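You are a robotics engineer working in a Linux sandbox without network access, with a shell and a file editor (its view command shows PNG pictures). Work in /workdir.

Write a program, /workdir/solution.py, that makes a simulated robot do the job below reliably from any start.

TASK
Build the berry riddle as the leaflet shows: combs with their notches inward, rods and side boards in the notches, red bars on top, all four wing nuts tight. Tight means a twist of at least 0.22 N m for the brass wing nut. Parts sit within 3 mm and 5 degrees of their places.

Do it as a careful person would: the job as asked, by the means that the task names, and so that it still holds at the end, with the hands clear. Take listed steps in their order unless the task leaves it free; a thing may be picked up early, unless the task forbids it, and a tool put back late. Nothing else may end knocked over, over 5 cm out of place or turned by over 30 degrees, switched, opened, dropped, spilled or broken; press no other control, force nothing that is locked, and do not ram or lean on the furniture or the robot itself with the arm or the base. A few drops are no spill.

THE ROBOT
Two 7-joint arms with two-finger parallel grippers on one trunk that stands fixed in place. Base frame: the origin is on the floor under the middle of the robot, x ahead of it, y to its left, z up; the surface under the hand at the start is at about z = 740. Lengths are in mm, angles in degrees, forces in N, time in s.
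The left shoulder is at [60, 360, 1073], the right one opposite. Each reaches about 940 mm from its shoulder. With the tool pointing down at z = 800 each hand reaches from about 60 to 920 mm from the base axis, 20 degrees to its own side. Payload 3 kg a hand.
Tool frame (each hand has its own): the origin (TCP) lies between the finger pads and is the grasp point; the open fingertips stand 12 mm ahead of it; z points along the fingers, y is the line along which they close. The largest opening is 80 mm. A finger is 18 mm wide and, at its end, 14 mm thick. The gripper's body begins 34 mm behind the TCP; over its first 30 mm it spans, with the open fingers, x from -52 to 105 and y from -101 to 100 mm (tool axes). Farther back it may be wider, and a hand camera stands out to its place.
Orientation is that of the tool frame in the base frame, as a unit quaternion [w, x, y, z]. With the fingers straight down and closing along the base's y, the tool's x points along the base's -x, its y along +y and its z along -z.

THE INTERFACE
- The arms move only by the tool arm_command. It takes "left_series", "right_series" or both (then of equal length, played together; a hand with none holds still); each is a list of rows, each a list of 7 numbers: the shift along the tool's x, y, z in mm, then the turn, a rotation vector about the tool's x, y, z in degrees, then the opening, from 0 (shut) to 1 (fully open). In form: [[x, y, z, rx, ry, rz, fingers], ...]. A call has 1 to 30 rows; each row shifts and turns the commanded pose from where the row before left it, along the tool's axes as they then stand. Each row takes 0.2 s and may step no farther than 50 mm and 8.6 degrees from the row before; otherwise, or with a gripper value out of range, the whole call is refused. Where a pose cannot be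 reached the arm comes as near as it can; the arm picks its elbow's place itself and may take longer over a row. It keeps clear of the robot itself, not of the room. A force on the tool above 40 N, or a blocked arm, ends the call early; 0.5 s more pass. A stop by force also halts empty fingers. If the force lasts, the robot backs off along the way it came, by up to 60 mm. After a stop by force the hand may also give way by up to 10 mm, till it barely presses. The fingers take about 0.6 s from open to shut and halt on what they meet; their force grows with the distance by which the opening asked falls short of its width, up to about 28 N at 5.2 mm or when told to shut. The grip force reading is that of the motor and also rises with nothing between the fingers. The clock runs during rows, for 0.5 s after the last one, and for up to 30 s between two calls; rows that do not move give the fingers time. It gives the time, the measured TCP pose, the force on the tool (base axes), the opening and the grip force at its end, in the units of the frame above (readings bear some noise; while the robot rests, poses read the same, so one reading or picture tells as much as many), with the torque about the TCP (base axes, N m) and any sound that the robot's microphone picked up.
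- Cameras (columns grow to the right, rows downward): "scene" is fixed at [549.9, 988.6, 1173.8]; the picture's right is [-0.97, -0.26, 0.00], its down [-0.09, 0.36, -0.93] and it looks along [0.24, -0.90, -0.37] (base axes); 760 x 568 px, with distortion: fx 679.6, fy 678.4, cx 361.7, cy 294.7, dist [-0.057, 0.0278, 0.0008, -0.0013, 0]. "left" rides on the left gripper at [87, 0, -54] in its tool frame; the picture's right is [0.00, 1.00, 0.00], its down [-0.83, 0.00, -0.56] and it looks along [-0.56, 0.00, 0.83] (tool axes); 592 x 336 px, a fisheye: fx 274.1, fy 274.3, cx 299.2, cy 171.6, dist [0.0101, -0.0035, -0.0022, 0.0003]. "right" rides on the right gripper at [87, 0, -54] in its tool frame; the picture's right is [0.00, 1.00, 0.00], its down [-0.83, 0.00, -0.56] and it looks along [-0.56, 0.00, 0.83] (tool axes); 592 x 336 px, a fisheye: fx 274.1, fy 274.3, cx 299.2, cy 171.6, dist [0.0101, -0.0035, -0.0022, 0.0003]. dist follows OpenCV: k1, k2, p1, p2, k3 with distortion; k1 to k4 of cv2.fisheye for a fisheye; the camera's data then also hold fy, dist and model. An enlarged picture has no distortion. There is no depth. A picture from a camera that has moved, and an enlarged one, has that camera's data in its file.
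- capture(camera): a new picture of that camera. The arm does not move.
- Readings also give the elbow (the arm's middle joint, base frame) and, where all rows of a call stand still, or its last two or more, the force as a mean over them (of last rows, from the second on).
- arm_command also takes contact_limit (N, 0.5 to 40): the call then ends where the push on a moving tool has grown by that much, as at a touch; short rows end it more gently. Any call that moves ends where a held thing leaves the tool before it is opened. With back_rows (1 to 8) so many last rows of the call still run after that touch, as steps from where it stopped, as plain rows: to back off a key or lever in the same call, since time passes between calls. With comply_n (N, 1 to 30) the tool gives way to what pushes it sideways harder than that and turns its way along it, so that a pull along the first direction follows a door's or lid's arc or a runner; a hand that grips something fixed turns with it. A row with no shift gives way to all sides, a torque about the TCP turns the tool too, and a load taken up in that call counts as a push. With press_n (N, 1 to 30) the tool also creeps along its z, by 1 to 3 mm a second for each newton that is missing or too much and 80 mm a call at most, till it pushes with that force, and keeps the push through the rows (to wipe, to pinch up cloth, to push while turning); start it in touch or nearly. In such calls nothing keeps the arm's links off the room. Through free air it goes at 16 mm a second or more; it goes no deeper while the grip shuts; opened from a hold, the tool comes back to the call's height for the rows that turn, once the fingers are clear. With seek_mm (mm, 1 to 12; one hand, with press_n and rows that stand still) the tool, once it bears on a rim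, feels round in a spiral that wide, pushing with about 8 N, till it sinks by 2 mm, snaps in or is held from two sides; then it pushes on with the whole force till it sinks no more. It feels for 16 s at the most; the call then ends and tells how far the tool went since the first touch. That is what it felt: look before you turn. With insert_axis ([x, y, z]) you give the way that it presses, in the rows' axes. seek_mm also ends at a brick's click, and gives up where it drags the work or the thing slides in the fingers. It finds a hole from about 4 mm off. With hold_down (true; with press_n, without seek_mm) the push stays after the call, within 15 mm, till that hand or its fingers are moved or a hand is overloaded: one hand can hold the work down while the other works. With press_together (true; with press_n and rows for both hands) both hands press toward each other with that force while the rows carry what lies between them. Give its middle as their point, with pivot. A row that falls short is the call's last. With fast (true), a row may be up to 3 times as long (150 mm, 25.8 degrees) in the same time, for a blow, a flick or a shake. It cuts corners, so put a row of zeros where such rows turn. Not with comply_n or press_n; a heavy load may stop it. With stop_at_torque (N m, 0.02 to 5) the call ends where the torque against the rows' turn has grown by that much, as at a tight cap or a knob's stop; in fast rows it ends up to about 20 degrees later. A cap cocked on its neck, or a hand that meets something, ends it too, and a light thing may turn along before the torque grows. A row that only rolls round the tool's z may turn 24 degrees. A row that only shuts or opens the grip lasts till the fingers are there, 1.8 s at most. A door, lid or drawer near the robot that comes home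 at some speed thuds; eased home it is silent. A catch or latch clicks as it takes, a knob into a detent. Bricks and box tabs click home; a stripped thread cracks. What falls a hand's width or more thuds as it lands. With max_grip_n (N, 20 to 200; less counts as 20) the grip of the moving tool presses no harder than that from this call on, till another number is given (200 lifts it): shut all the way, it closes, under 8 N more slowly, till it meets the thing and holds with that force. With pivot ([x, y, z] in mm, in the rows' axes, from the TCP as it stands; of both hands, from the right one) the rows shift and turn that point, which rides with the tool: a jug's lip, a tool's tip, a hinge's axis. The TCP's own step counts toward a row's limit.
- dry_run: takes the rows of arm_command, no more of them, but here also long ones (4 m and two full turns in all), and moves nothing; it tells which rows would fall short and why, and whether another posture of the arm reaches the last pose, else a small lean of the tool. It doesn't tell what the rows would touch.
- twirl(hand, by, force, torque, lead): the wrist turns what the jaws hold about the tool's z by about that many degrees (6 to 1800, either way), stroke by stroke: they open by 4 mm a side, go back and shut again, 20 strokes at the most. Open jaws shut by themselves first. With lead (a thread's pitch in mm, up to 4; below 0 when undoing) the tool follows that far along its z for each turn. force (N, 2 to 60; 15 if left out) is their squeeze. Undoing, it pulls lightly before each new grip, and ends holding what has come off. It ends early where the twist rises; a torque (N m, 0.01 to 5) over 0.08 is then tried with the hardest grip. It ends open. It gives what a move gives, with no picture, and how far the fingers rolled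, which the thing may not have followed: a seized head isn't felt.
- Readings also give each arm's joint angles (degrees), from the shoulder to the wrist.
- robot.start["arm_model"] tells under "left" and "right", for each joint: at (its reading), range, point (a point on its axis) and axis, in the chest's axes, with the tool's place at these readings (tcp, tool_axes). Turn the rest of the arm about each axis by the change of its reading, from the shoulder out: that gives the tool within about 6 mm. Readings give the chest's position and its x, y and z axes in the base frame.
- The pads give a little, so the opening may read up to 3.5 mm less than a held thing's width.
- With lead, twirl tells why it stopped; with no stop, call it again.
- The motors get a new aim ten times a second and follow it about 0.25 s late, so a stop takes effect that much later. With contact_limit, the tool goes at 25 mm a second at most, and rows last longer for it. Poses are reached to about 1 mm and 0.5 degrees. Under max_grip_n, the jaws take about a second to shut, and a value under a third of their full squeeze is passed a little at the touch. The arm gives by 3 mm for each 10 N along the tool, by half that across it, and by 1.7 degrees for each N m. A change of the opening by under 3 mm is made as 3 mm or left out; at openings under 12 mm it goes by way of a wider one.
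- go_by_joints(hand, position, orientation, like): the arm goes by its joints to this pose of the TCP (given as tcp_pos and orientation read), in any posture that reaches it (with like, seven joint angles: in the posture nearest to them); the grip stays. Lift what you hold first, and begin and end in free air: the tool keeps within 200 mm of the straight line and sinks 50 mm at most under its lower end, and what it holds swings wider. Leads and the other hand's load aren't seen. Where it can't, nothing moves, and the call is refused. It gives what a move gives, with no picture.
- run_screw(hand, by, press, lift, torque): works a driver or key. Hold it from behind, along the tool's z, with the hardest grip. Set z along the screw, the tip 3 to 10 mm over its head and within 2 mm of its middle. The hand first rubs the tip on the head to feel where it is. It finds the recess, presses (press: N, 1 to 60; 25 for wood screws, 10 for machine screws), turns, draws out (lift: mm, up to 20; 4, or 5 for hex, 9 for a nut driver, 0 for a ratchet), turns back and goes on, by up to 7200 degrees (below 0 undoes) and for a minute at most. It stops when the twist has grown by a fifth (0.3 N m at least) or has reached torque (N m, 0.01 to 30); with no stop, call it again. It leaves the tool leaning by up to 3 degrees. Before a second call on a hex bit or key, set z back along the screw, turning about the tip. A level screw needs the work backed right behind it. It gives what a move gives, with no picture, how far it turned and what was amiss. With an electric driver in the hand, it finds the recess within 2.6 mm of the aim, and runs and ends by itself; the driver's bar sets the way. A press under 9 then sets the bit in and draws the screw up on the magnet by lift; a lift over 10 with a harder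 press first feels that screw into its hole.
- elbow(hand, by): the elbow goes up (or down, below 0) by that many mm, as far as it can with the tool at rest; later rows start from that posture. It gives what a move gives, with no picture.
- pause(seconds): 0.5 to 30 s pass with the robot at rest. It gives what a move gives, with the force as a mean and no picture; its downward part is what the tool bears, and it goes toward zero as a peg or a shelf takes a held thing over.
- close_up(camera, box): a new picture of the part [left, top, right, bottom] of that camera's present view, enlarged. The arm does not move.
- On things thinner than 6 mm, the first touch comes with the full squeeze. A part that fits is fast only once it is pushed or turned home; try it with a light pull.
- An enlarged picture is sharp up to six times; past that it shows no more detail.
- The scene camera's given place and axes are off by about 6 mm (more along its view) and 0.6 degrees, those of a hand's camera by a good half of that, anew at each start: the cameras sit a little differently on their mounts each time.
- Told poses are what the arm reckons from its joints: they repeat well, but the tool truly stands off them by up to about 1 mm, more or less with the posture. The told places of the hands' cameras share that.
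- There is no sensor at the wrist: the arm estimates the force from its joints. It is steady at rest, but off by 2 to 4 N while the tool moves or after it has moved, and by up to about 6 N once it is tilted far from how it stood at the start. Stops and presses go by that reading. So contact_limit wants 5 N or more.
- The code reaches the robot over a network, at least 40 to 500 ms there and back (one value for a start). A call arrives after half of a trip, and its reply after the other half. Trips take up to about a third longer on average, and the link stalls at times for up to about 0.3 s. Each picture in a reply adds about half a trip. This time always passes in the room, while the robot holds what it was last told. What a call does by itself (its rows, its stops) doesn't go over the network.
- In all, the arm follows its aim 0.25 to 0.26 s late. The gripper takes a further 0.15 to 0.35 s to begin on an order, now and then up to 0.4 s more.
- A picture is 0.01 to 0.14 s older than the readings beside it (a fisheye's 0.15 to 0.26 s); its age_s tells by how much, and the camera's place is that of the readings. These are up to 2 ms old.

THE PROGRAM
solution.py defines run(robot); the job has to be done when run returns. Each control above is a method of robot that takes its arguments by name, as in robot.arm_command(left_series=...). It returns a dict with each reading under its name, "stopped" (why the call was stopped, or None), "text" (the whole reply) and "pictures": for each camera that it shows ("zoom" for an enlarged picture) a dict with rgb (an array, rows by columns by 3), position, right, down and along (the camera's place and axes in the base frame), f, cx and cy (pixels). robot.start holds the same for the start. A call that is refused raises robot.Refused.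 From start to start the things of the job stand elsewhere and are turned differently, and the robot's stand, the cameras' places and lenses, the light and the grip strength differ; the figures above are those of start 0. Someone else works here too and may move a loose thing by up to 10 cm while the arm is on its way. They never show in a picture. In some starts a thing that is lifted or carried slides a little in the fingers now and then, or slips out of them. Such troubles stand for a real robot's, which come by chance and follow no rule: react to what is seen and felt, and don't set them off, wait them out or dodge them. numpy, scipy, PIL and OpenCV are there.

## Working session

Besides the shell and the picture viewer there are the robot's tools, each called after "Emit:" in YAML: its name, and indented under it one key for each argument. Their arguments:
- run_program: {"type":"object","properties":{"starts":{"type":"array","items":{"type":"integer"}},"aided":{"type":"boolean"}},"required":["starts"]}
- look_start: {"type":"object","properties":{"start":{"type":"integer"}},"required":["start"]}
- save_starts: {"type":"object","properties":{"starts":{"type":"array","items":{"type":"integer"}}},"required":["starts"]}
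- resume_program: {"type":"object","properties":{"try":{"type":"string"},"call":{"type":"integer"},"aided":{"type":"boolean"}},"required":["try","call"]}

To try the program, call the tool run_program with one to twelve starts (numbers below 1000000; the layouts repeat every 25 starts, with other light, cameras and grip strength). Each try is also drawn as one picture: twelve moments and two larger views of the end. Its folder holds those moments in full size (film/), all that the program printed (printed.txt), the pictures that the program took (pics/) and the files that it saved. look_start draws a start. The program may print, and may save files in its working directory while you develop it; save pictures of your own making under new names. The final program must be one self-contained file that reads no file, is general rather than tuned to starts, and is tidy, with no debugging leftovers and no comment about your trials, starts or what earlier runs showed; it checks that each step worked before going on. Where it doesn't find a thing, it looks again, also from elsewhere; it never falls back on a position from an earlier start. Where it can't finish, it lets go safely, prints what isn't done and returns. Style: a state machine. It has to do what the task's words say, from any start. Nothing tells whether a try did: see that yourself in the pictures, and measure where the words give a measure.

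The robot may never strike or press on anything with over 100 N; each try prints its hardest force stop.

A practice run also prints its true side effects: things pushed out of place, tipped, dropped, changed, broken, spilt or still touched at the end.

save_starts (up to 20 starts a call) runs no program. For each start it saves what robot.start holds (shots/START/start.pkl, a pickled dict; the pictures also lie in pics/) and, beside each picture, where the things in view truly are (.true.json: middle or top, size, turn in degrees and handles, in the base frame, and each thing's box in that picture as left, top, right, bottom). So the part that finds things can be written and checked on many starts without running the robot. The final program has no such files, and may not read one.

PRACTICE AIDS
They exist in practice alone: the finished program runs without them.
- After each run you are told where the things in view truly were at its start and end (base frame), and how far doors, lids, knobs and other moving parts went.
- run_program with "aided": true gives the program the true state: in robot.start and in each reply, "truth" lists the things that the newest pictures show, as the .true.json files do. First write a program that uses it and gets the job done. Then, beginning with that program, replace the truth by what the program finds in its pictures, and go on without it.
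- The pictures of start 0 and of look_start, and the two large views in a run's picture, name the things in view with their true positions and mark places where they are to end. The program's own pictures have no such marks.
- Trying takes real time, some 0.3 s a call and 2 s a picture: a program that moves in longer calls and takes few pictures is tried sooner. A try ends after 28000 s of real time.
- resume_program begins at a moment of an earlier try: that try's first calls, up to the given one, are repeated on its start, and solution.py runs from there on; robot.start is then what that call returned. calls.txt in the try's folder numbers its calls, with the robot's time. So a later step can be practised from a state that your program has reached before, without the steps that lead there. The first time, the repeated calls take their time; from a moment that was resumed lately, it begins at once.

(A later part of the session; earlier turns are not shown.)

```bash
cd /workdir && cat src/50_arm.py src/60_plan.py
```

```text
# ---------------------------------------------------------------- the arms

DOWN = frame(turn=np.diag([-1.0, 1.0, -1.0]))
MOUNT = frame((86.6, 0, -53.9), rotation((0, -34.2, 0)) @ np.c_[Y, -X, Z])
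FULL_GAP = 80.0
STILL = np.zeros(6)
TRAVEL_Z = TABLE_Z + 145   # a carried part clears the studs
TRAVEL_X = 770.0           # and the leaflet


class Setback(Exception):
    """A step did not go as planned."""


def tool_pose(x, y, z, yaw=0.0, pitch=0.0):
    """Fingers down; at yaw 0 the camera is on the robot's side, and pitch raises it."""
    return flat_pose(x, y, z, yaw) @ DOWN @ spin(y=pitch)


def heading(tool):
    return math.degrees(math.atan2(-tool[0, 1], tool[1, 1]))


def raised(pose, by):
    return shift(z=by) @ pose


def at_height(pose, z):
    return raised(pose, z - pose[2, 3])


class Arm:
    def __init__(self, robot, name, readings, corrections):
        self.robot, self.name, self.readings, self.corrections = robot, name, readings, corrections
        self.side = 1 if name == "left" else -1
        self.lens = robot.start["pictures"][name]
        model = robot.start["arm_model"][name]
        points = np.array(model["point"])
        self.shoulder = points[0] + robot.start["chest position"]
        self.length = np.linalg.norm(points[3] - points[0]) + np.linalg.norm(points[4] - points[3])
        to_wrist = np.array(model["tool_axes"]) @ (points[4] - model["tcp"])
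        self.wrist_back, self.wrist_aside = -to_wrist[2], math.hypot(*to_wrist[:2])
        self.roll_range = model["range"][6]
        self.opening = min(1.0, self.gap / FULL_GAP)
        self.home = tool_pose(430, 430 * self.side, 1060)
        self.aim = self.pose   # the pose that the arm was last told to take
        self.least_gap = 0.0   # while the fingers hold something

    def reading(self, name):
        return self.readings[f"{self.name}_{name}"]

    @property
    def pose(self):
        w, x, y, z = self.reading("orientation")
        return frame(self.reading("tcp_pos"), Rotation.from_quat([x, y, z, w]).as_matrix())

    @property
    def gap(self):
        return self.reading("finger_gap")

    @property
    def force(self):
        return np.array(self.reading("wrist_force"))

    @property
    def twist(self):
        """The torque against a clockwise turn, seen from above."""
        return self.reading("wrist_torque")[2]

    def azimuth(self, tool):
        x, y, _ = tool[:3, 3] - self.shoulder
        return math.degrees(math.atan2(y, x))

    def roll(self, tool):
        """About how the wrist's last joint stands at a pose."""
        middle = np.mean(self.roll_range)
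        return middle + wrap(self.side * (heading(tool) - self.azimuth(tool)) - middle)

    def slack(self, tool):
        """By how much a pose is within reach, in mm or degrees of the wrist's roll."""
        axis = tool[:3, 2]
        to_shoulder = self.shoulder - (tool[:3, 3] - self.wrist_back * axis)
        stretch = np.linalg.norm(to_shoulder - self.wrist_aside * unit(to_shoulder - axis * (axis @ to_shoulder)))
        roll = self.roll(tool)
        return min(self.length - stretch, stretch - 300, roll - self.roll_range[0] - 8, self.roll_range[1] - 8 - roll)

    def path(self, start, goals, stride):
        """The steps that lead through the goals, turning the way that the wrist allows."""
        steps = []
        for goal in goals:
            swing = self.side * (self.roll(goal) - self.roll(start)) + self.azimuth(goal) - self.azimuth(start)
            lean = rotation_vector(inverse(spin(z=swing) @ start) @ goal)
            count = max(distance(start, goal) / stride, (abs(swing) + np.linalg.norm(lean)) / 8)
            if start[2, 2] < -0.9999 and np.linalg.norm(lean) < 0.5:   # a row that only rolls may be longer
                count = min(count, max(distance(start, goal) / min(stride, 1.0), abs(swing) / 23))
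            count = math.ceil(count - 1e-4)
            before = start
            for share in np.arange(1, count + 1) / max(count, 1):
                turn = rotation(Z * swing * share) @ start[:3, :3] @ rotation(lean * share)
                after = frame(start[:3, 3] + share * (goal[:3, 3] - start[:3, 3]), turn)
                steps.append(difference(before, after))
                before = after
            start = goal
        return steps

    def play(self, steps, **options):
        """Runs steps given in the tool's axes, and tells why they were stopped, if they were.

        The robot takes rows to a tenth of a millimetre, so each row makes up for the rounding of the last.
        """
        exact = self.aim
        for first in range(0, len(steps), 30):
            rows, aim = [], self.aim
            for step in steps[first:first + 30]:
                exact = exact @ offset(step)
                row = difference(aim, exact).round(1)
                aim = aim @ offset(row)
                rows.append([*map(float, row), self.opening])
            reply = self.robot.arm_command(**{f"{self.name}_series": rows}, **options)
            self.readings.update(reply)
            self.aim = aim
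            if reply["stopped"] or distance(self.aim, self.pose) > 6:
                self.aim = self.pose
            if self.gap < self.least_gap:
                self.least_gap = 0.0
                raise Setback(f"the part has slipped out of the {self.name} hand")
            if reply["stopped"]:
                return reply["stopped"]
        return None

    def go(self, *goals, gap=None, stride=45.0, rest=3, **options):
        if gap is not None:
            self.opening = gap / FULL_GAP
        return self.play(self.path(self.aim, goals, stride) + [STILL] * rest, **options)

    def travel(self, goal, gap=None, rest=3):
        """Up, across on the robot's side of the leaflet, and down to the goal."""
        height = max(TRAVEL_Z, min(self.aim[2, 3], goal[2, 3]))
        leave, reach = (at_height(pose, max(height, pose[2, 3])) for pose in (self.aim, goal))
        way = [leave, reach, goal]
        if abs(leave[1, 3] - reach[1, 3]) > 60 or abs(wrap(heading(leave) - heading(reach))) > 20:
            way[1:1] = [shift(x=min(0, TRAVEL_X - pose[0, 3])) @ pose for pose in (leave, reach)]
        if gap is not None and self.aim[2, 3] < TRAVEL_Z - 1:
            self.demand(self.go(leave, rest=0))
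        self.demand(self.go(*way, gap=gap, rest=rest))
        if distance(self.pose, goal) > 8:
            raise Setback(f"the {self.name} hand did not get where it was sent")

    def demand(self, stopped):
        if stopped:
            raise Setback(f"the {self.name} hand was stopped: {stopped}")

    def align(self, goal, tolerance, arm_length=0.0):
        """Brings the tool to a pose more closely than one move does; it shakes off friction by a hop."""
        for gain in (0.8, 0.6, 0.5, 0.4, 0.4, 0.3, 0.3, 0.3):
            miss, turn = goal[:3, 3] - self.pose[:3, 3], wrap(heading(goal) - heading(self.pose))
            if max(abs(miss @ goal[:3, 1]) + arm_length * abs(math.radians(turn)), 0.6 * np.linalg.norm(miss[:2])) < tolerance:
                break
            aim = frame(self.aim[:3, 3] + gain * miss, rotation(gain * turn * Z) @ self.aim[:3, :3])
            self.demand(self.play(self.path(self.aim, [raised(aim, 3)], 9) + self.path(raised(aim, 3), [aim], 1.6) + [STILL] * 3))

    def sink(self, by, stride, limit):
        """Goes straight down, gently; tells whether it met something on the way."""
        return self.go(raised(self.aim, -by), stride=stride, contact_limit=limit)

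    def open(self, gap):
        self.opening, self.least_gap = gap / FULL_GAP, 0.0
        self.play([STILL])

    def shut(self, width):
        """Tells whether the fingers met something of this width."""
        self.open(0)
        met = width - 4 < self.gap < width + 1.5
        self.least_gap = width - 5 if met else 0.0
        return met

    def look(self, points, margin=10, screens=()):
        """An enlarged picture of the part of the view in which the points lie."""
        local = apply(inverse(self.pose @ MOUNT @ self.corrections[self.name]), points)
        angle = np.arctan2(np.hypot(local[:, 0], local[:, 1]), local[:, 2])
        pixels = [self.lens["cx"], self.lens["cy"]] + self.lens["f"] * angle[:, None] * unit(local[:, :2])
        size = np.array(self.lens["rgb"].shape[1::-1])
        half = np.maximum(80, np.ptp(pixels, axis=0) / 2 + margin)
        middle = (pixels.min(0) + pixels.max(0)) / 2
        corners = np.r_[np.clip(middle - half, 0, size - 30), np.clip(middle + half, 30, size)]
        reply = self.robot.close_up(camera=self.name, box=[int(value) for value in corners])
        view = View(reply["pictures"]["zoom"], self.corrections, self.name, screens)
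        view.tool = view.told @ inverse(MOUNT)
        view.screens.append((np.concatenate([HAND[:2], finger_boxes(self.gap)]) + [[-1.5], [1.5]], view.tool))
        return view


# ---------------------------------------------------------------- planning

@dataclasses.dataclass
class Grip:
    width: float       # between the pads
    heights: tuple     # of the TCP in the part's frame
    offsets: tuple     # of the TCP from the part's middle toward the camera; the first is the best
    pitches: tuple = (0,)


GRIPS = {
    COMB: Grip(24, (15, 20.5), (34, 25.5, 42.5, 51, 17, 0, -17, -34, -42.5, -51, 59.5, 76, -76), (0, 12, -10)),
    BAR: Grip(24, (17, 20.5), (34, 25, 42, 12, 0, 50, -12, -25, -36, -45, 60, 78, -60, -78), (0, 12, -10)),
    ROD: Grip(12, (8.2,), (38, 30, 46, 22, 54, 62, 76, 90), (0, -10)),
    BOARD: Grip(8, (33.5, 37), (38, 30, 46, 22, 54, 12, 0, 70, 85)),
    NUT: Grip(16.5, (13.6,), (0,), (0, -10, 12)),
}
ORDER = (COMB, ROD, BOARD, BAR, NUT)
ENTRY = {COMB: STUD_TOP - BASE_TOP, BAR: STUD_TOP - BASE_TOP - COMB_HEIGHT, ROD: COMB_HEIGHT - NOTCH_FLOOR,
         BOARD: COMB_HEIGHT - NOTCH_FLOOR, NUT: STUD_TOP - BASE_TOP - COMB_HEIGHT - BAR_HEIGHT}
WAYS_ROUND = {COMB: (0,), BAR: (0, 180), ROD: (0, 180), BOARD: (0, 180), NUT: tuple(range(0, 360, 30))}
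RELEASE_GAP = 8.0
LEAST_ROOM = 1.2


@dataclasses.dataclass(eq=False)
class Seat:
    shape: Shape
    place: np.ndarray   # in the base's frame
    part: Part = None
    tight: bool = False


def make_seats():
    """The places of the parts, in the order of the leaflet. Every other rod goes first, to leave the fingers room."""
    floor, top = BASE_TOP + NOTCH_FLOOR, BASE_TOP + COMB_HEIGHT
    return ([Seat(COMB, flat_pose(STUD_X * s, 0, BASE_TOP, 90 * s)) for s in (-1, 1)]
            + [Seat(ROD, shift(0, y, floor + ROD_RADIUS)) for y in ROD_NOTCHES[::2] + ROD_NOTCHES[1::2]]
            + [Seat(BOARD, shift(0, y, floor)) for y in BOARD_NOTCHES]
            + [Seat(BAR, flat_pose(STUD_X * s, 0, top, 90 * s)) for s in (-1, 1)]
            + [Seat(NUT, shift(x, y, top + BAR_HEIGHT)) for x, y in STUD_PLACES])


@dataclasses.dataclass
class Move:
    """How a part gets to a seat, or to a place on the table."""
    cost: float
    arm: Arm
    part: Part
    grasp: np.ndarray   # the tool in the part's frame
    gap: float          # of the open fingers
    goal: np.ndarray = None
    seat: Seat = None
    short: float = 0.0  # how far above its seat the part has to be let go


class Room:
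    """How far the hand, at some pose, stays from a set of points and from the table."""

    def __init__(self, tool, points):
        points = apply(inverse(tool), points[points[:, 2] > tool[2, 3] - 22])
        x, y, z = np.abs(points.T)
        self.beside_fingers = points[(x < 18) & (y < 70)]
        self.body = box_distance(points[(points[:, 2] < -26) & (x < 115) & (y < 112)], HAND).min(initial=8)
        if min(apply(tool, corners(HAND))[:, 2].min() - 8, apply(tool, [[5, 0, 12.2], [-5, 0, 12.2]])[:, 2].min()) < TABLE_Z + 0.5:
            self.body = -1

    def at(self, gap):
        return min(self.body, box_distance(self.beside_fingers, finger_boxes(gap)).min(initial=8))


def around(points, pose, radius):
    return points[np.linalg.norm(points[:, :2] - pose[:2, 3], axis=1) < radius]


def apart(a, b):
    return box_distance(apply(inverse(a.pose), b.points), a.shape.boxes).min()


class Bench:
    """What is known of the table, and the planning of moves on it."""

    def __init__(self, arms):
        self.arms, self.seats = arms, make_seats()
        self.base, self.loose = None, []
        self.site = None               # where the base is to stand while the riddle is built
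        self.free = None               # the cells on which nothing fixed stands
        self.fixed = np.zeros((0, 3))  # points of the rack and the leaflet

    @property
    def built(self):
        return [self.base] + [seat.part for seat in self.seats if seat.part]

    @property
    def parts(self):
        return self.built + self.loose

    def others(self, part):
        return [other for other in self.parts if other is not part]

    def solids(self, but=None):
        return [other.solid for other in self.others(but)]

    def points(self, parts):
        return np.concatenate([self.fixed] + [part.points for part in parts])

    def set_base(self, pose):
        change, self.base.pose = pose @ inverse(self.base.pose), pose
        for part in self.built[1:]:
            part.pose = change @ part.pose

    def build_in(self, part, seat):
        self.loose.remove(part)
        seat.part = part

    def place_of(self, seat, like=None):
        """Where a seat is now, turned the way round that is most like a pose. Rods and boards go by the combs."""
        pose = self.base.pose @ seat.place
        position, yaw = pose[:3, 3], yaw_of(pose)
        if seat.shape in (ROD, BOARD):
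            notches = [apply(comb.part.pose @ inverse(comb.place) @ seat.place, [np.sign(comb.place[0, 3]) * STUD_X, 0, 0])
                       for comb in self.seats[:2]]
            position[:2], yaw = np.mean(notches, axis=0)[:2], math.degrees(math.atan2(*(notches[1] - notches[0])[1::-1]))
        way = 0 if like is None else min(WAYS_ROUND[seat.shape], key=lambda way: abs(wrap(yaw + way - yaw_of(like))))
        return flat_pose(*position, yaw + way)

    def open_combs(self):
        """The combs on the base, as long as no bar covers them."""
        covered = any(seat.part for seat in self.seats if seat.shape is BAR)
        return [seat.part for seat in self.seats[:2] if seat.part and not covered]

    def open_seats(self):
        """The seats of the leaflet's steps so far, but for those that a later part covers."""
        filled = {seat.shape for seat in self.seats if seat.part}
        due = [seat.shape for seat in self.next_seats()]
        shapes = [shape for shape, cover in ((COMB, ROD), (ROD, BAR), (BOARD, BAR), (BAR, NUT)) if cover not in filled]
        return [seat for seat in self.seats if seat.shape in shapes and (seat.shape in filled or seat.shape in due)]

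    def take_in(self, survey):
        clutter = survey.clutter(self.parts)
        self.free = survey.table & ~clutter & ~survey.leaflet
        wall = survey.leaflet & ~ndimage.binary_erosion(survey.leaflet)
        self.fixed = np.concatenate([GRID[clutter] + CLUTTER_HEIGHT * Z]
                                    + [GRID[wall][::3] + height * Z for height in range(10, 200, 20)])

    def next_seats(self):
        """The empty seats of the leaflet's present step."""
        empty = [seat for seat in self.seats if not seat.part]
        return [seat for seat in empty if seat.shape is empty[0].shape][:1 if empty and empty[0].shape is ROD else None]

    def built_before(self, shape):
        """The riddle on its site, as it will be when the parts of this shape are due."""
        return [Part(BASE, self.site)] + [Part(seat.shape, self.site @ seat.place) for seat in self.seats
                                          if ORDER.index(seat.shape) < ORDER.index(shape)]

    def picks(self, part, points):
        """The ways to take hold of a part, the best first."""
        grip, own, found = GRIPS[part.shape], part.points, []
        points = around(points, part.pose, 215)
        for flip, off, pitch, height in itertools.product((0, 180), grip.offsets, grip.pitches, grip.heights):
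            grasp = spin(z=flip) @ tool_pose(-off, 0, height + 0.06 * abs(pitch), 0, pitch)
            tool = part.pose @ grasp
            slacks = [min(arm.slack(tool), arm.slack(at_height(tool, TRAVEL_Z))) for arm in self.arms]
            if max(slacks) < 4 or (pitch and Room(tool, own).body < 3):
                continue
            room = Room(tool, points)
            space, margin = max((min(room.at(grip.width + 2 * margin), margin), margin) for margin in (1.5, 2, 3, 4.5, 6))
            if space < LEAST_ROOM:
                continue
            cost = 0.25 * abs(off - grip.offsets[0]) + 0.6 * abs(pitch) + abs(height - grip.heights[0]) + 40 / space
            found += [Move(cost + 60 / slack, arm, part, grasp, grip.width + 2 * margin)
                      for arm, slack in zip(self.arms, slacks) if slack >= 4]
        return sorted(found, key=lambda move: move.cost)

    def put(self, move, goal, points, seat=None):
        """The move with this goal, if the hand can get there."""
        shape, tool = move.part.shape, goal @ move.grasp
        slack = min(move.arm.slack(tool), move.arm.slack(at_height(tool, TRAVEL_Z + 45)))
        if slack < 4:
            return None
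        cost = move.cost + 60 / slack + abs(move.arm.roll(tool) - move.arm.roll(move.part.pose @ move.grasp)) / 40
        for short in (0, 11.5, 13) if seat and shape is ROD else (0,):
            space = Room(raised(tool, short), points).at(GRIPS[shape].width + RELEASE_GAP)
            if space >= LEAST_ROOM:
                return dataclasses.replace(move, cost=cost + 10 / space + 3 * short, goal=goal, seat=seat, short=short)
        return None

    def suits(self, move, seat, tool):
        """Whether the grasp allows the work at the seat."""
        if seat.shape is NUT:
            return tool[2, 2] < -0.95 and move.arm.slack(tool_pose(*tool[:2, 3], TRAVEL_Z)) > 15
        return abs(move.grasp[0, 3]) < 56

    def into(self, picks, seat, base, points):
        """The best of the picks by which the part can be put into a seat."""
        best = None
        for move in picks:
            if best and move.cost > best.cost:
                break
            for way in WAYS_ROUND[seat.shape]:
                goal = base @ seat.place @ spin(z=way)
                option = self.suits(move, seat, goal @ move.grasp) and self.put(move, goal, points, seat)
                if option and (not best or option.cost < best.cost):
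                    best = option
        return best

    def plan_build(self, seats):
        """The best direct move of a loose part into one of these seats."""
        moves = []
        for part in self.loose:
            if part.shape is seats[0].shape:
                points = self.points(self.others(part))
                picks = self.picks(part, points)
                moves += [self.into(picks, seat, self.base.pose, points) for seat in seats]
        return min(filter(None, moves), key=lambda move: move.cost, default=None)

    def serves(self, part, seat, others):
        """Whether a part can be taken from where it lies to a seat, when its turn has come."""
        later = [other for other in others if ORDER.index(other.shape) >= ORDER.index(part.shape)]
        goal = raised(self.site @ seat.place, 20)
        if not any(min(arm.slack(tool_pose(*pose[:3, 3])) for pose in (part.pose, goal)) > -60 * (part.shape is not NUT)
                   for arm in self.arms):
            return False
        points = self.points(self.built_before(part.shape) + later)
        return self.into(self.picks(part, points)[:12], seat, self.site, points) is not None

    def hinders(self, part, others):
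        """Whether a part would keep the hand from one of the others that is due before it."""
        for other in others:
            if ORDER.index(other.shape) < ORDER.index(part.shape) and len(around(other.points, part.pose, 150)):
                rest = [each for each in others if each is not other]
                if apart(part, other) < 45 and not self.picks(other, self.points(rest + [part])):
                    return True
        return False

    def plan_park(self, part, seat, keep_clear=()):
        """A move to a free place on the table from which the part can go to a seat."""
        shape, others = part.shape, self.others(part)
        points = self.points(others)
        picks = self.picks(part, points)
        free = self.free.copy()
        for other in [*others, *keep_clear]:
            if other.shape is BASE:
                cv2.fillConvexPoly(free.view(np.uint8), cv2.convexHull(np.c_[cells(other.points)[::-1]].astype(np.int32)), 0)
            free[cells(other.points)] = False
        space = ndimage.distance_transform_edt(free) * CELL
        outline = shape.skin[shape.skin[:, 2] < shape.skin[:, 2].min() + 4][::3]
        target, spots = (self.site @ seat.place)[:3, 3], []
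        for place in GRID[::5, ::6][space[::5, ::6] > 20]:
            for yaw in range(0, 180, 30 if shape is NUT else 90):
                pose = flat_pose(*place[:2], TABLE_Z + ROD_RADIUS * (shape is ROD), yaw)
                least = space[cells(apply(pose, outline))].min()
                if least > 15 and distance(pose, part.pose) > 25:
                    way = distance(pose, part.pose) + 0.5 * np.linalg.norm(place - target)
                    spots.append((way + 5 * max(0, 40 - least) + 25 * max(0, 25 - least), pose))
        loose = [other for other in self.loose if other is not part]
        tried, effort = [], 0
        for _, pose in sorted(spots, key=lambda spot: spot[0]):
            if shape is not NUT and any(np.abs(pose - other).max() < 0.1 or alike(pose, other) for other in tried[-300:]):
                continue
            tried.append(pose)
            near = around(points, pose, 215)
            moves = [self.put(move, pose @ spin(z=way), near) for move in picks[:6] for way in (0, 180)]
            move = min(filter(None, moves), key=lambda move: move.cost, default=None)
            if move and self.serves(Part(shape, move.goal), seat, loose) and not self.hinders(Part(shape, move.goal), loose):
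                return move
            effort += (1 if shape is NUT else 10) * (move is not None)
            if effort > 600:
                break
        return None

    def seats_by_need(self, part):
        """The empty seats of this part's kind, first those that the fewest of the other loose parts can go to."""
        rest = [other for other in self.loose if other is not part and other.shape is part.shape]
        seats = [seat for seat in self.seats if seat.shape is part.shape and not seat.part]
        if part.shape is not NUT:
            return seats[:1]
        return sorted(seats, key=lambda seat: sum(self.serves(other, seat, []) for other in rest))

    def base_sweep(self, site):
        """The base along its way to a site; it turns toward the end, when it has left its neighbours."""
        start, way = self.base.pose, []
        for share in np.linspace(0, 1, 13):
            turn = wrap(yaw_of(site) - yaw_of(start)) * share ** 2
            way.append(Part(BASE, flat_pose(*(start[:2, 3] + share * (site[:2, 3] - start[:2, 3])), start[2, 3], yaw_of(start) + turn)))
        return way

    def in_the_way(self, site):
        """The loose parts that the base would touch on its way to a site, and whether it would touch the rack."""
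        outline = np.array([box(-130, 130, -96, 96, -20, 100)])
        backs = [inverse(base.pose) for base in self.base_sweep(site)]

        def touched(points):
            gaps = [box_distance(apply(back, points), outline).min(initial=99) for back in backs]
            return min(gaps) < min(6.0, gaps[0] - 1.0) or gaps[0] < -4

        return [part for part in self.loose if touched(part.points)], touched(self.fixed)

    def choose_site(self):
        """Near the table's edge, in the middle, where each arm reaches the studs on its side."""
        x = GRID[self.free & (np.abs(GRID[..., 1]) < 150), 0].min() + 96 + 13
        yaw = 90 + 180 * round((yaw_of(self.base.pose) - 90) / 180)

        def trouble(site):
            parts, rack = self.in_the_way(site)
            return 100 * rack + 3 * len(parts) + abs(site[1, 3]) / 30

        self.site = min((flat_pose(x, y, TABLE_Z, yaw) for y in range(-50, 51, 5)), key=trouble)

    def plan_drag(self):
        """A hold on the base's near wall."""
        points, moves = self.points(self.loose), []
        wall = -89 * np.sign(self.base.pose[0, 1])
        for arm, flip, off, pitch in itertools.product(self.arms, (0, 180), (0, -8, -16, 5), (0, -6, -12, 15)):
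            grasp = shift(y=wall) @ spin(z=flip) @ tool_pose(-off, 0, BASE_TOP - 3, 0, pitch)
            tools = [pose @ grasp for pose in (self.base.pose, self.site, raised(self.base.pose, TRAVEL_Z - TABLE_Z))]
            slack = min(arm.slack(tool) for tool in tools)
            space = min(Room(tools[0], points).at(28), Room(tools[0], self.base.points).body)
            if slack > 2 and space > 3:
                moves.append(Move(abs(off) / 4 + abs(pitch) / 2 + 60 / slack + 20 / space, arm, self.base, grasp, 28, self.site))
        return min(moves, key=lambda move: move.cost, default=None)
```

```bash
cd /workdir && head -300 src/70_states.py
```

```text
# ---------------------------------------------------------------- the job

class State(enum.Enum):
    CALIBRATE = enum.auto()
    SURVEY = enum.auto()
    CHOOSE = enum.auto()
    DRAW_BASE = enum.auto()
    PICK = enum.auto()
    PARK = enum.auto()
    APPROACH = enum.auto()
    AIM = enum.auto()
    ENTER = enum.auto()
    SEAT = enum.auto()
    CHECK = enum.auto()
    TIGHTEN = enum.auto()
    RECOVER = enum.auto()
    FINISH = enum.auto()


LOOK_Z = TABLE_Z + 175
MOST_SETBACKS = 25
GOOD_FIT = 0.5

# How far a part may lie from where it is thought to be: along its x, y, z and about them.
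ON_TABLE = {BASE: [8, 8, 1, 0.2, 0.2, 2], COMB: [8, 5, 1, 0.3, 0.3, 2], BAR: [8, 5, 1, 0.3, 0.3, 2],
            BOARD: [14, 5, 1, 0.5, 0.3, 2], ROD: [16, 5, 5, 0, 2, 2], NUT: [5, 5, 1, 1, 1, 20]}
IN_HAND = {COMB: [8, 1, 5, 1, 5, 0.5], BAR: [8, 1, 5, 1, 5, 0.5], BOARD: [8, 0.6, 5, 1, 5, 0.4],
           ROD: [8, 0.6, 5, 0, 5, 0.4], NUT: [2.5, 0.6, 3, 2, 10, 25]}
# Where the aim goes at each further attempt at a seat, along the tool's x and y.
FEELERS = [(0, 0), (0, 0), (1, 0), (-1, 0), (0, 0.7), (0, -0.7), (0, 0)]

PLAIN_TIP, PITCH = 5.5, 1.0   # a nut slides so far on to its stud before the thread takes it
TURNING_Z = TABLE_Z + 95.2    # the fingers hold the hub all the way down, and stay clear of the bar
WING_GAP = 47.0               # the open fingers pass round the wings
TIGHT = 0.33                  # N m: the 0.22 that is asked, and half as much again


class Job:
    def __init__(self, robot):
        readings, corrections = dict(robot.start), {"left": np.eye(4), "right": np.eye(4)}
        self.refused = robot.Refused
        self.arms = [Arm(robot, name, readings, corrections) for name in corrections]
        self.arm = self.arms[0]   # the one over the table
        self.bench = Bench(self.arms)
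        self.uncalibrated = list(self.arms)
        self.move = None          # the move under way
        self.held = None          # the carried part in the tool's frame
        self.origin = None        # where it was taken from
        self.attempts = 0         # at the present seat
        self.setbacks = 0
        self.surveys = 0          # since the last part was built in
        self.parkings = 0
        self.unsure = False       # of where the loose parts lie

    def step(self, state):
        try:
            return getattr(self, state.name.lower())()
        except (Setback, self.refused) as setback:
            print(f"{state.name}: {setback}")
            self.setbacks += 1
            if state is State.FINISH:
                return None
            return State.RECOVER if self.setbacks <= MOST_SETBACKS else State.FINISH

    # ------------------------------------------------------------ helpers

    def use(self, arm):
        """Only one hand is over the table at a time."""
        for other in self.arms:
            if other is not arm and distance(other.aim, other.home) > 20:
                other.travel(other.home, rest=0)
        self.arm = arm
        return arm

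    def refit(self, part, views, reach):
        found = locate(views, part.shape, part.pose, reach, self.bench.solids(part))
        if found.support < GOOD_FIT or found.points < 20:
            raise Setback(f"the {part.shape.name} is not where it was")
        if part is self.bench.base:
            self.bench.set_base(found.pose)
        else:
            part.pose = found.pose

    def riddle_points(self):
        return apply(self.bench.base.pose, corners(box(-130, 130, -96, 96, BASE_TOP, STUD_TOP)))

    def overlook(self, yaw, back=0.0, aside=0.0):
        """A picture of the whole riddle, from over its middle or from so far off."""
        arm = self.arm
        pose = tool_pose(*self.bench.base.pose[:2, 3], LOOK_Z, yaw) @ shift(28 + back, aside)
        nearer = unit((arm.shoulder - pose[:3, 3]) * (X + Y))
        arm.travel(next((shift(*nearer * way) @ pose for way in range(0, 200, 10) if arm.slack(shift(*nearer * way) @ pose) > 5), pose))
        return arm.look(self.riddle_points())

    def refit_riddle(self, views):
        """All that is built as one piece, then the combs, which have some play on their studs."""
        bench = self.bench
        built = [part for part in bench.built if part.shape is not NUT]
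        others = [part.solid for part in bench.parts if part not in built]
        found = locate(views, joined(built), bench.base.pose, ON_TABLE[BASE], others)
        if found.support < GOOD_FIT or found.points < 100:
            raise Setback("the riddle is not where it was")
        bench.set_base(found.pose)
        for comb in bench.open_combs():
            found = refine(views, COMB, comb.pose, comb.pose, [0.7, 0.7, 0.02, 0, 0, 0.3], bench.solids(comb))
            if found.support > GOOD_FIT:
                comb.pose = found.pose

    def watch_neighbours(self, view, centre):
        """Someone may have moved one of the things that lie near."""
        for part in self.bench.loose:
            if part is not self.move.part and len(around(part.points, centre, 130)):
                share = colour_share([view], "table", (part.shape.cores, part.pose), self.bench.solids(part))
                if share is not None and share > 0.6:
                    raise Setback(f"a {part.shape.name} has been moved")

    def measure_held(self, view):
        """Where the carried part is in the fingers."""
        part, reach = self.move.part, np.array(IN_HAND[self.move.part.shape])
        guess = view.tool @ self.held
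        found = fit([view], part.shape, guess, reach)
        if found.support < 0.6:
            found = max(found, fit([view], part.shape, guess, reach * [3, 1, 3, 1, 3, 1]), key=lambda each: each.support)
        if found.support < (0.3 if part.shape is NUT else 0.4):
            raise Setback(f"the {part.shape.name} is not seen in the fingers")
        part.pose = upright(part.shape, found.pose)
        self.held = inverse(view.tool) @ part.pose

    def held_points(self):
        """The stretch of the carried part that the hand's camera can see."""
        points = apply(self.held, self.move.part.shape.skin)
        return apply(self.arm.pose, points[(points[:, 0] > -20) & (points[:, 0] < 115)])

    def seat_pose(self):
        """Where the carried part is to end, the way round that it is carried."""
        return self.bench.place_of(self.move.seat, self.move.goal)

    def tool_for(self, goal):
        """The tool's pose that brings the carried part to a goal."""
        return goal @ inverse(self.held)

    def let_go(self):
        arm = self.arm
        arm.open(arm.gap + RELEASE_GAP + 1)
        self.held = None
        arm.demand(arm.go(raised(arm.aim, 24), stride=8, rest=0))

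    # ------------------------------------------------------------ looking round

    def calibrate(self):
        """Finds how a hand's camera sits, by looking at the base from several sides."""
        arm, bench = self.use(self.uncalibrated[0]), self.bench
        for x, y in ((720, 60), (700, 250), (620, -60)):
            arm.travel(tool_pose(x, y * arm.side, TABLE_Z + 290), gap=FULL_GAP)
            views = [arm.look(corners(box(560, 1000, -230, 230, TABLE_Z, TABLE_Z)))]
            found = Survey(views).find({BASE: 1}, [])
            if found:
                break
        else:
            raise Setback("the base is not seen")
        bench.base = found[0]
        centre = shift(min(bench.base.pose[0, 3], 820), np.clip(bench.base.pose[1, 3], -30, 30), TABLE_Z)
        for x, y, z, yaw, pitch in ((-80, 80, 260, 75, 0), (-70, 60, 170, 0, 0), (-60, 110, 210, -90, 0), (-30, 110, 190, -170, 20)):
            arm.travel(centre @ tool_pose(x, y * arm.side, z, yaw * arm.side, pitch))
            views.append(arm.look(self.riddle_points()))
        fits = [fit([view], BASE, bench.base.pose, [14, 14, 7, 2, 2, 2]) for view in views]
        if min(found.support for found in fits) < GOOD_FIT:
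            raise Setback("the base is not seen well from all sides")
        bench.base.pose, error = calibrate_camera(views, BASE, flat_pose(*bench.base.pose[:2, 3], TABLE_Z, yaw_of(bench.base.pose)), fits)
        if error > 1.5:
            raise Setback("the views of the base do not agree")
        self.uncalibrated.pop(0)
        return State.CALIBRATE if self.uncalibrated else State.SURVEY

    def survey(self):
        """Looks over the whole table; each further survey in a row does so from other places."""
        bench, views = self.bench, []
        x, y, z = ((700, 0, 330), (640, 50, 290), (750, -40, 360))[self.surveys % 3]
        self.surveys, self.unsure = self.surveys + 1, False
        for arm in sorted(self.arms, key=lambda arm: arm is not self.arm):
            self.use(arm)
            for middle in (110, 380):
                arm.travel(tool_pose(x, (middle + y) * arm.side, TABLE_Z + z), gap=FULL_GAP)
                views.append(arm.look(corners(box(540, 1000, middle - 230, middle + 230, TABLE_Z, TABLE_Z)) * [1, arm.side, 1]))
        survey, bench.loose = Survey(views), []
        if len(bench.built) == 1:
            found = locate(views, BASE, bench.base.pose, ON_TABLE[BASE], bench.solids(bench.base))
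            for pose in [found.pose] if found.support > GOOD_FIT else [base.pose for base in survey.find({BASE: 1}, [])]:
                bench.set_base(pose @ spin(z=180 * round(wrap(yaw_of(bench.base.pose) - yaw_of(pose)) / 180)))
        wanted = {shape: sum(seat.shape is shape and not seat.part for seat in bench.seats) for shape in ORDER}
        bench.loose = survey.find(wanted, bench.built)
        bench.take_in(survey)
        return State.SURVEY if len(bench.loose) < sum(wanted.values()) and self.surveys < 2 else State.CHOOSE

    def lies_home(self, part, seat, views):
        """Whether the views show a part at its seat rather than riding on something; its pose follows what they show."""
        place, others = self.bench.place_of(seat, part.pose), self.bench.solids(part)
        home = refine(views, part.shape, part.pose, place, [1, 0.7, 0.05, 0.2, 0.02, 0.3], others)
        if home.support < 0.75 and (seat.part or home.support > GOOD_FIT):
            free = fit(views, part.shape, raised(place, 7), [4, 2, 7, 2, 3, 1], others=others)
            ends = part.shape.boxes[:, 1, 0].max() * np.array([X, -X])
            if free.support > home.support + 0.08:
                if (np.abs(apply(inverse(place) @ free.pose, ends) - ends) > [3, 2.5, 4.5]).any():
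                    return False
                home.support = free.support
        part.pose = upright(part.shape, home.pose)
        return home.support > GOOD_FIT

    def check(self):
        """Looks the riddle over from two sides, and notes which seats are filled."""
        bench, yaw = self.bench, heading(self.arm.aim)
        yaw += 90 * self.surveys - wrap(yaw - yaw_of(bench.base.pose), 90)
        views = [self.overlook(yaw, 30 * side, 55 * side) for side in (-1, 1)]
        self.refit_riddle(views)
        for seat in bench.open_seats():
            if seat.part or self.unsure:
                part = seat.part or Part(seat.shape, bench.place_of(seat))
                home = self.lies_home(part, seat, views)
                if seat.part and not home:
                    print(f"CHECK: a {seat.shape.name} does not lie home")
                    self.setbacks, self.unsure = self.setbacks + 1, True
                seat.part = part if home else None
        return State.SURVEY if self.unsure and bench.next_seats() else State.CHOOSE

    def choose(self):
        """Plans the next move."""
        bench = self.bench
        if bench.site is None:
            bench.choose_site()
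        way = difference(bench.site, bench.base.pose)
        if np.linalg.norm(way[:2]) > (10 if len(bench.built) == 1 else 25) or abs(way[5]) > 8:
            return self.clear_way()
        seats = bench.next_seats()
        for seat in bench.seats:
            if seat.shape is NUT and seat.part and not seat.tight:
                arm = max(self.arms, key=lambda arm: arm.slack(tool_pose(*seat.part.pose[:3, 3])) + 20 * (arm is self.arm))
                self.move = Move(0, arm, seat.part, None, WING_GAP, seat=seat)
                return State.TIGHTEN
        if not seats:
            return State.FINISH
        self.move = bench.plan_build(seats)
        if self.move:
            return State.PICK
        due = [part for part in bench.loose if part.shape is seats[0].shape]
        neighbours = [other for part in due for other in bench.loose if other not in due and apart(part, other) < 40]
        return self.park_one([(part, seats[0]) for part in due] + [(part, None) for part in neighbours])

    def clear_way(self):
        """The far studs are out of reach where the base stands, so it is drawn nearer; what is in its way goes aside first."""
        bench = self.bench
        bench.choose_site()
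        blockers, _ = bench.in_the_way(bench.site)
        finished = bench.points(bench.built_before(NUT))
        blockers += [part for part in bench.loose if part.shape is NUT and part not in blockers and not bench.picks(part, finished)]
        if blockers:
            return self.park_one([(part, None) for part in sorted(blockers, key=lambda part: part.shape is not NUT)],
                                 bench.base_sweep(bench.site))
        self.move = bench.plan_drag()
        return State.DRAW_BASE if self.move else self.stuck("the base cannot be gripped")

    def park_one(self, choices, keep_clear=()):
        if self.parkings < 30:
            for part, seat in choices:
                for target in [seat] if seat else self.bench.seats_by_need(part):
                    self.move = self.bench.plan_park(part, target, keep_clear)
                    if self.move:
                        self.parkings += 1
                        return State.PICK
        return self.stuck("no way is found to fetch the next part")

    def stuck(self, reason):
        print(reason)
        return State.RECOVER if self.surveys < 4 else State.FINISH

    # ------------------------------------------------------------ moving things on the table

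    def take_hold(self, width):
        """Looks at the part from above and from close by, and shuts the fingers on it."""
        move, arm, part = self.move, self.use(self.move.arm), self.move.part
        tool = part.pose @ move.grasp
        arm.travel(at_height(tool, TRAVEL_Z), gap=move.gap)
        view = arm.look(np.concatenate([part.points, apply(tool, corners(box(-90, 90, -90, 90, 0, 0)))]))
        self.refit(part, [view], ON_TABLE[part.shape])
        self.watch_neighbours(view, tool)
        tool = part.pose @ move.grasp
        hover = max(tool[2, 3] + 32, TABLE_Z + 58)
        arm.demand(arm.go(at_height(tool, TRAVEL_Z), at_height(tool, hover), stride=30))
        view = arm.look(around(part.points, tool @ shift(x=30), 110 if part.shape is BASE else 75), margin=25)
        self.refit(part, [view], np.array(ON_TABLE[part.shape]) / 2)
        tool = part.pose @ move.grasp
        over = at_height(tool, arm.aim[2, 3])
        arm.demand(arm.go(over))
        arm.align(over, max(0.5, (move.gap - width) / 6))
        arm.demand(arm.sink(over[2, 3] - tool[2, 3], 5, limit=7))
        if not arm.shut(width):
            raise Setback(f"the fingers did not shut on the {part.shape.name}")
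        return inverse(arm.pose) @ part.pose

    def draw_base(self):
        arm, bench = self.move.arm, self.bench
```

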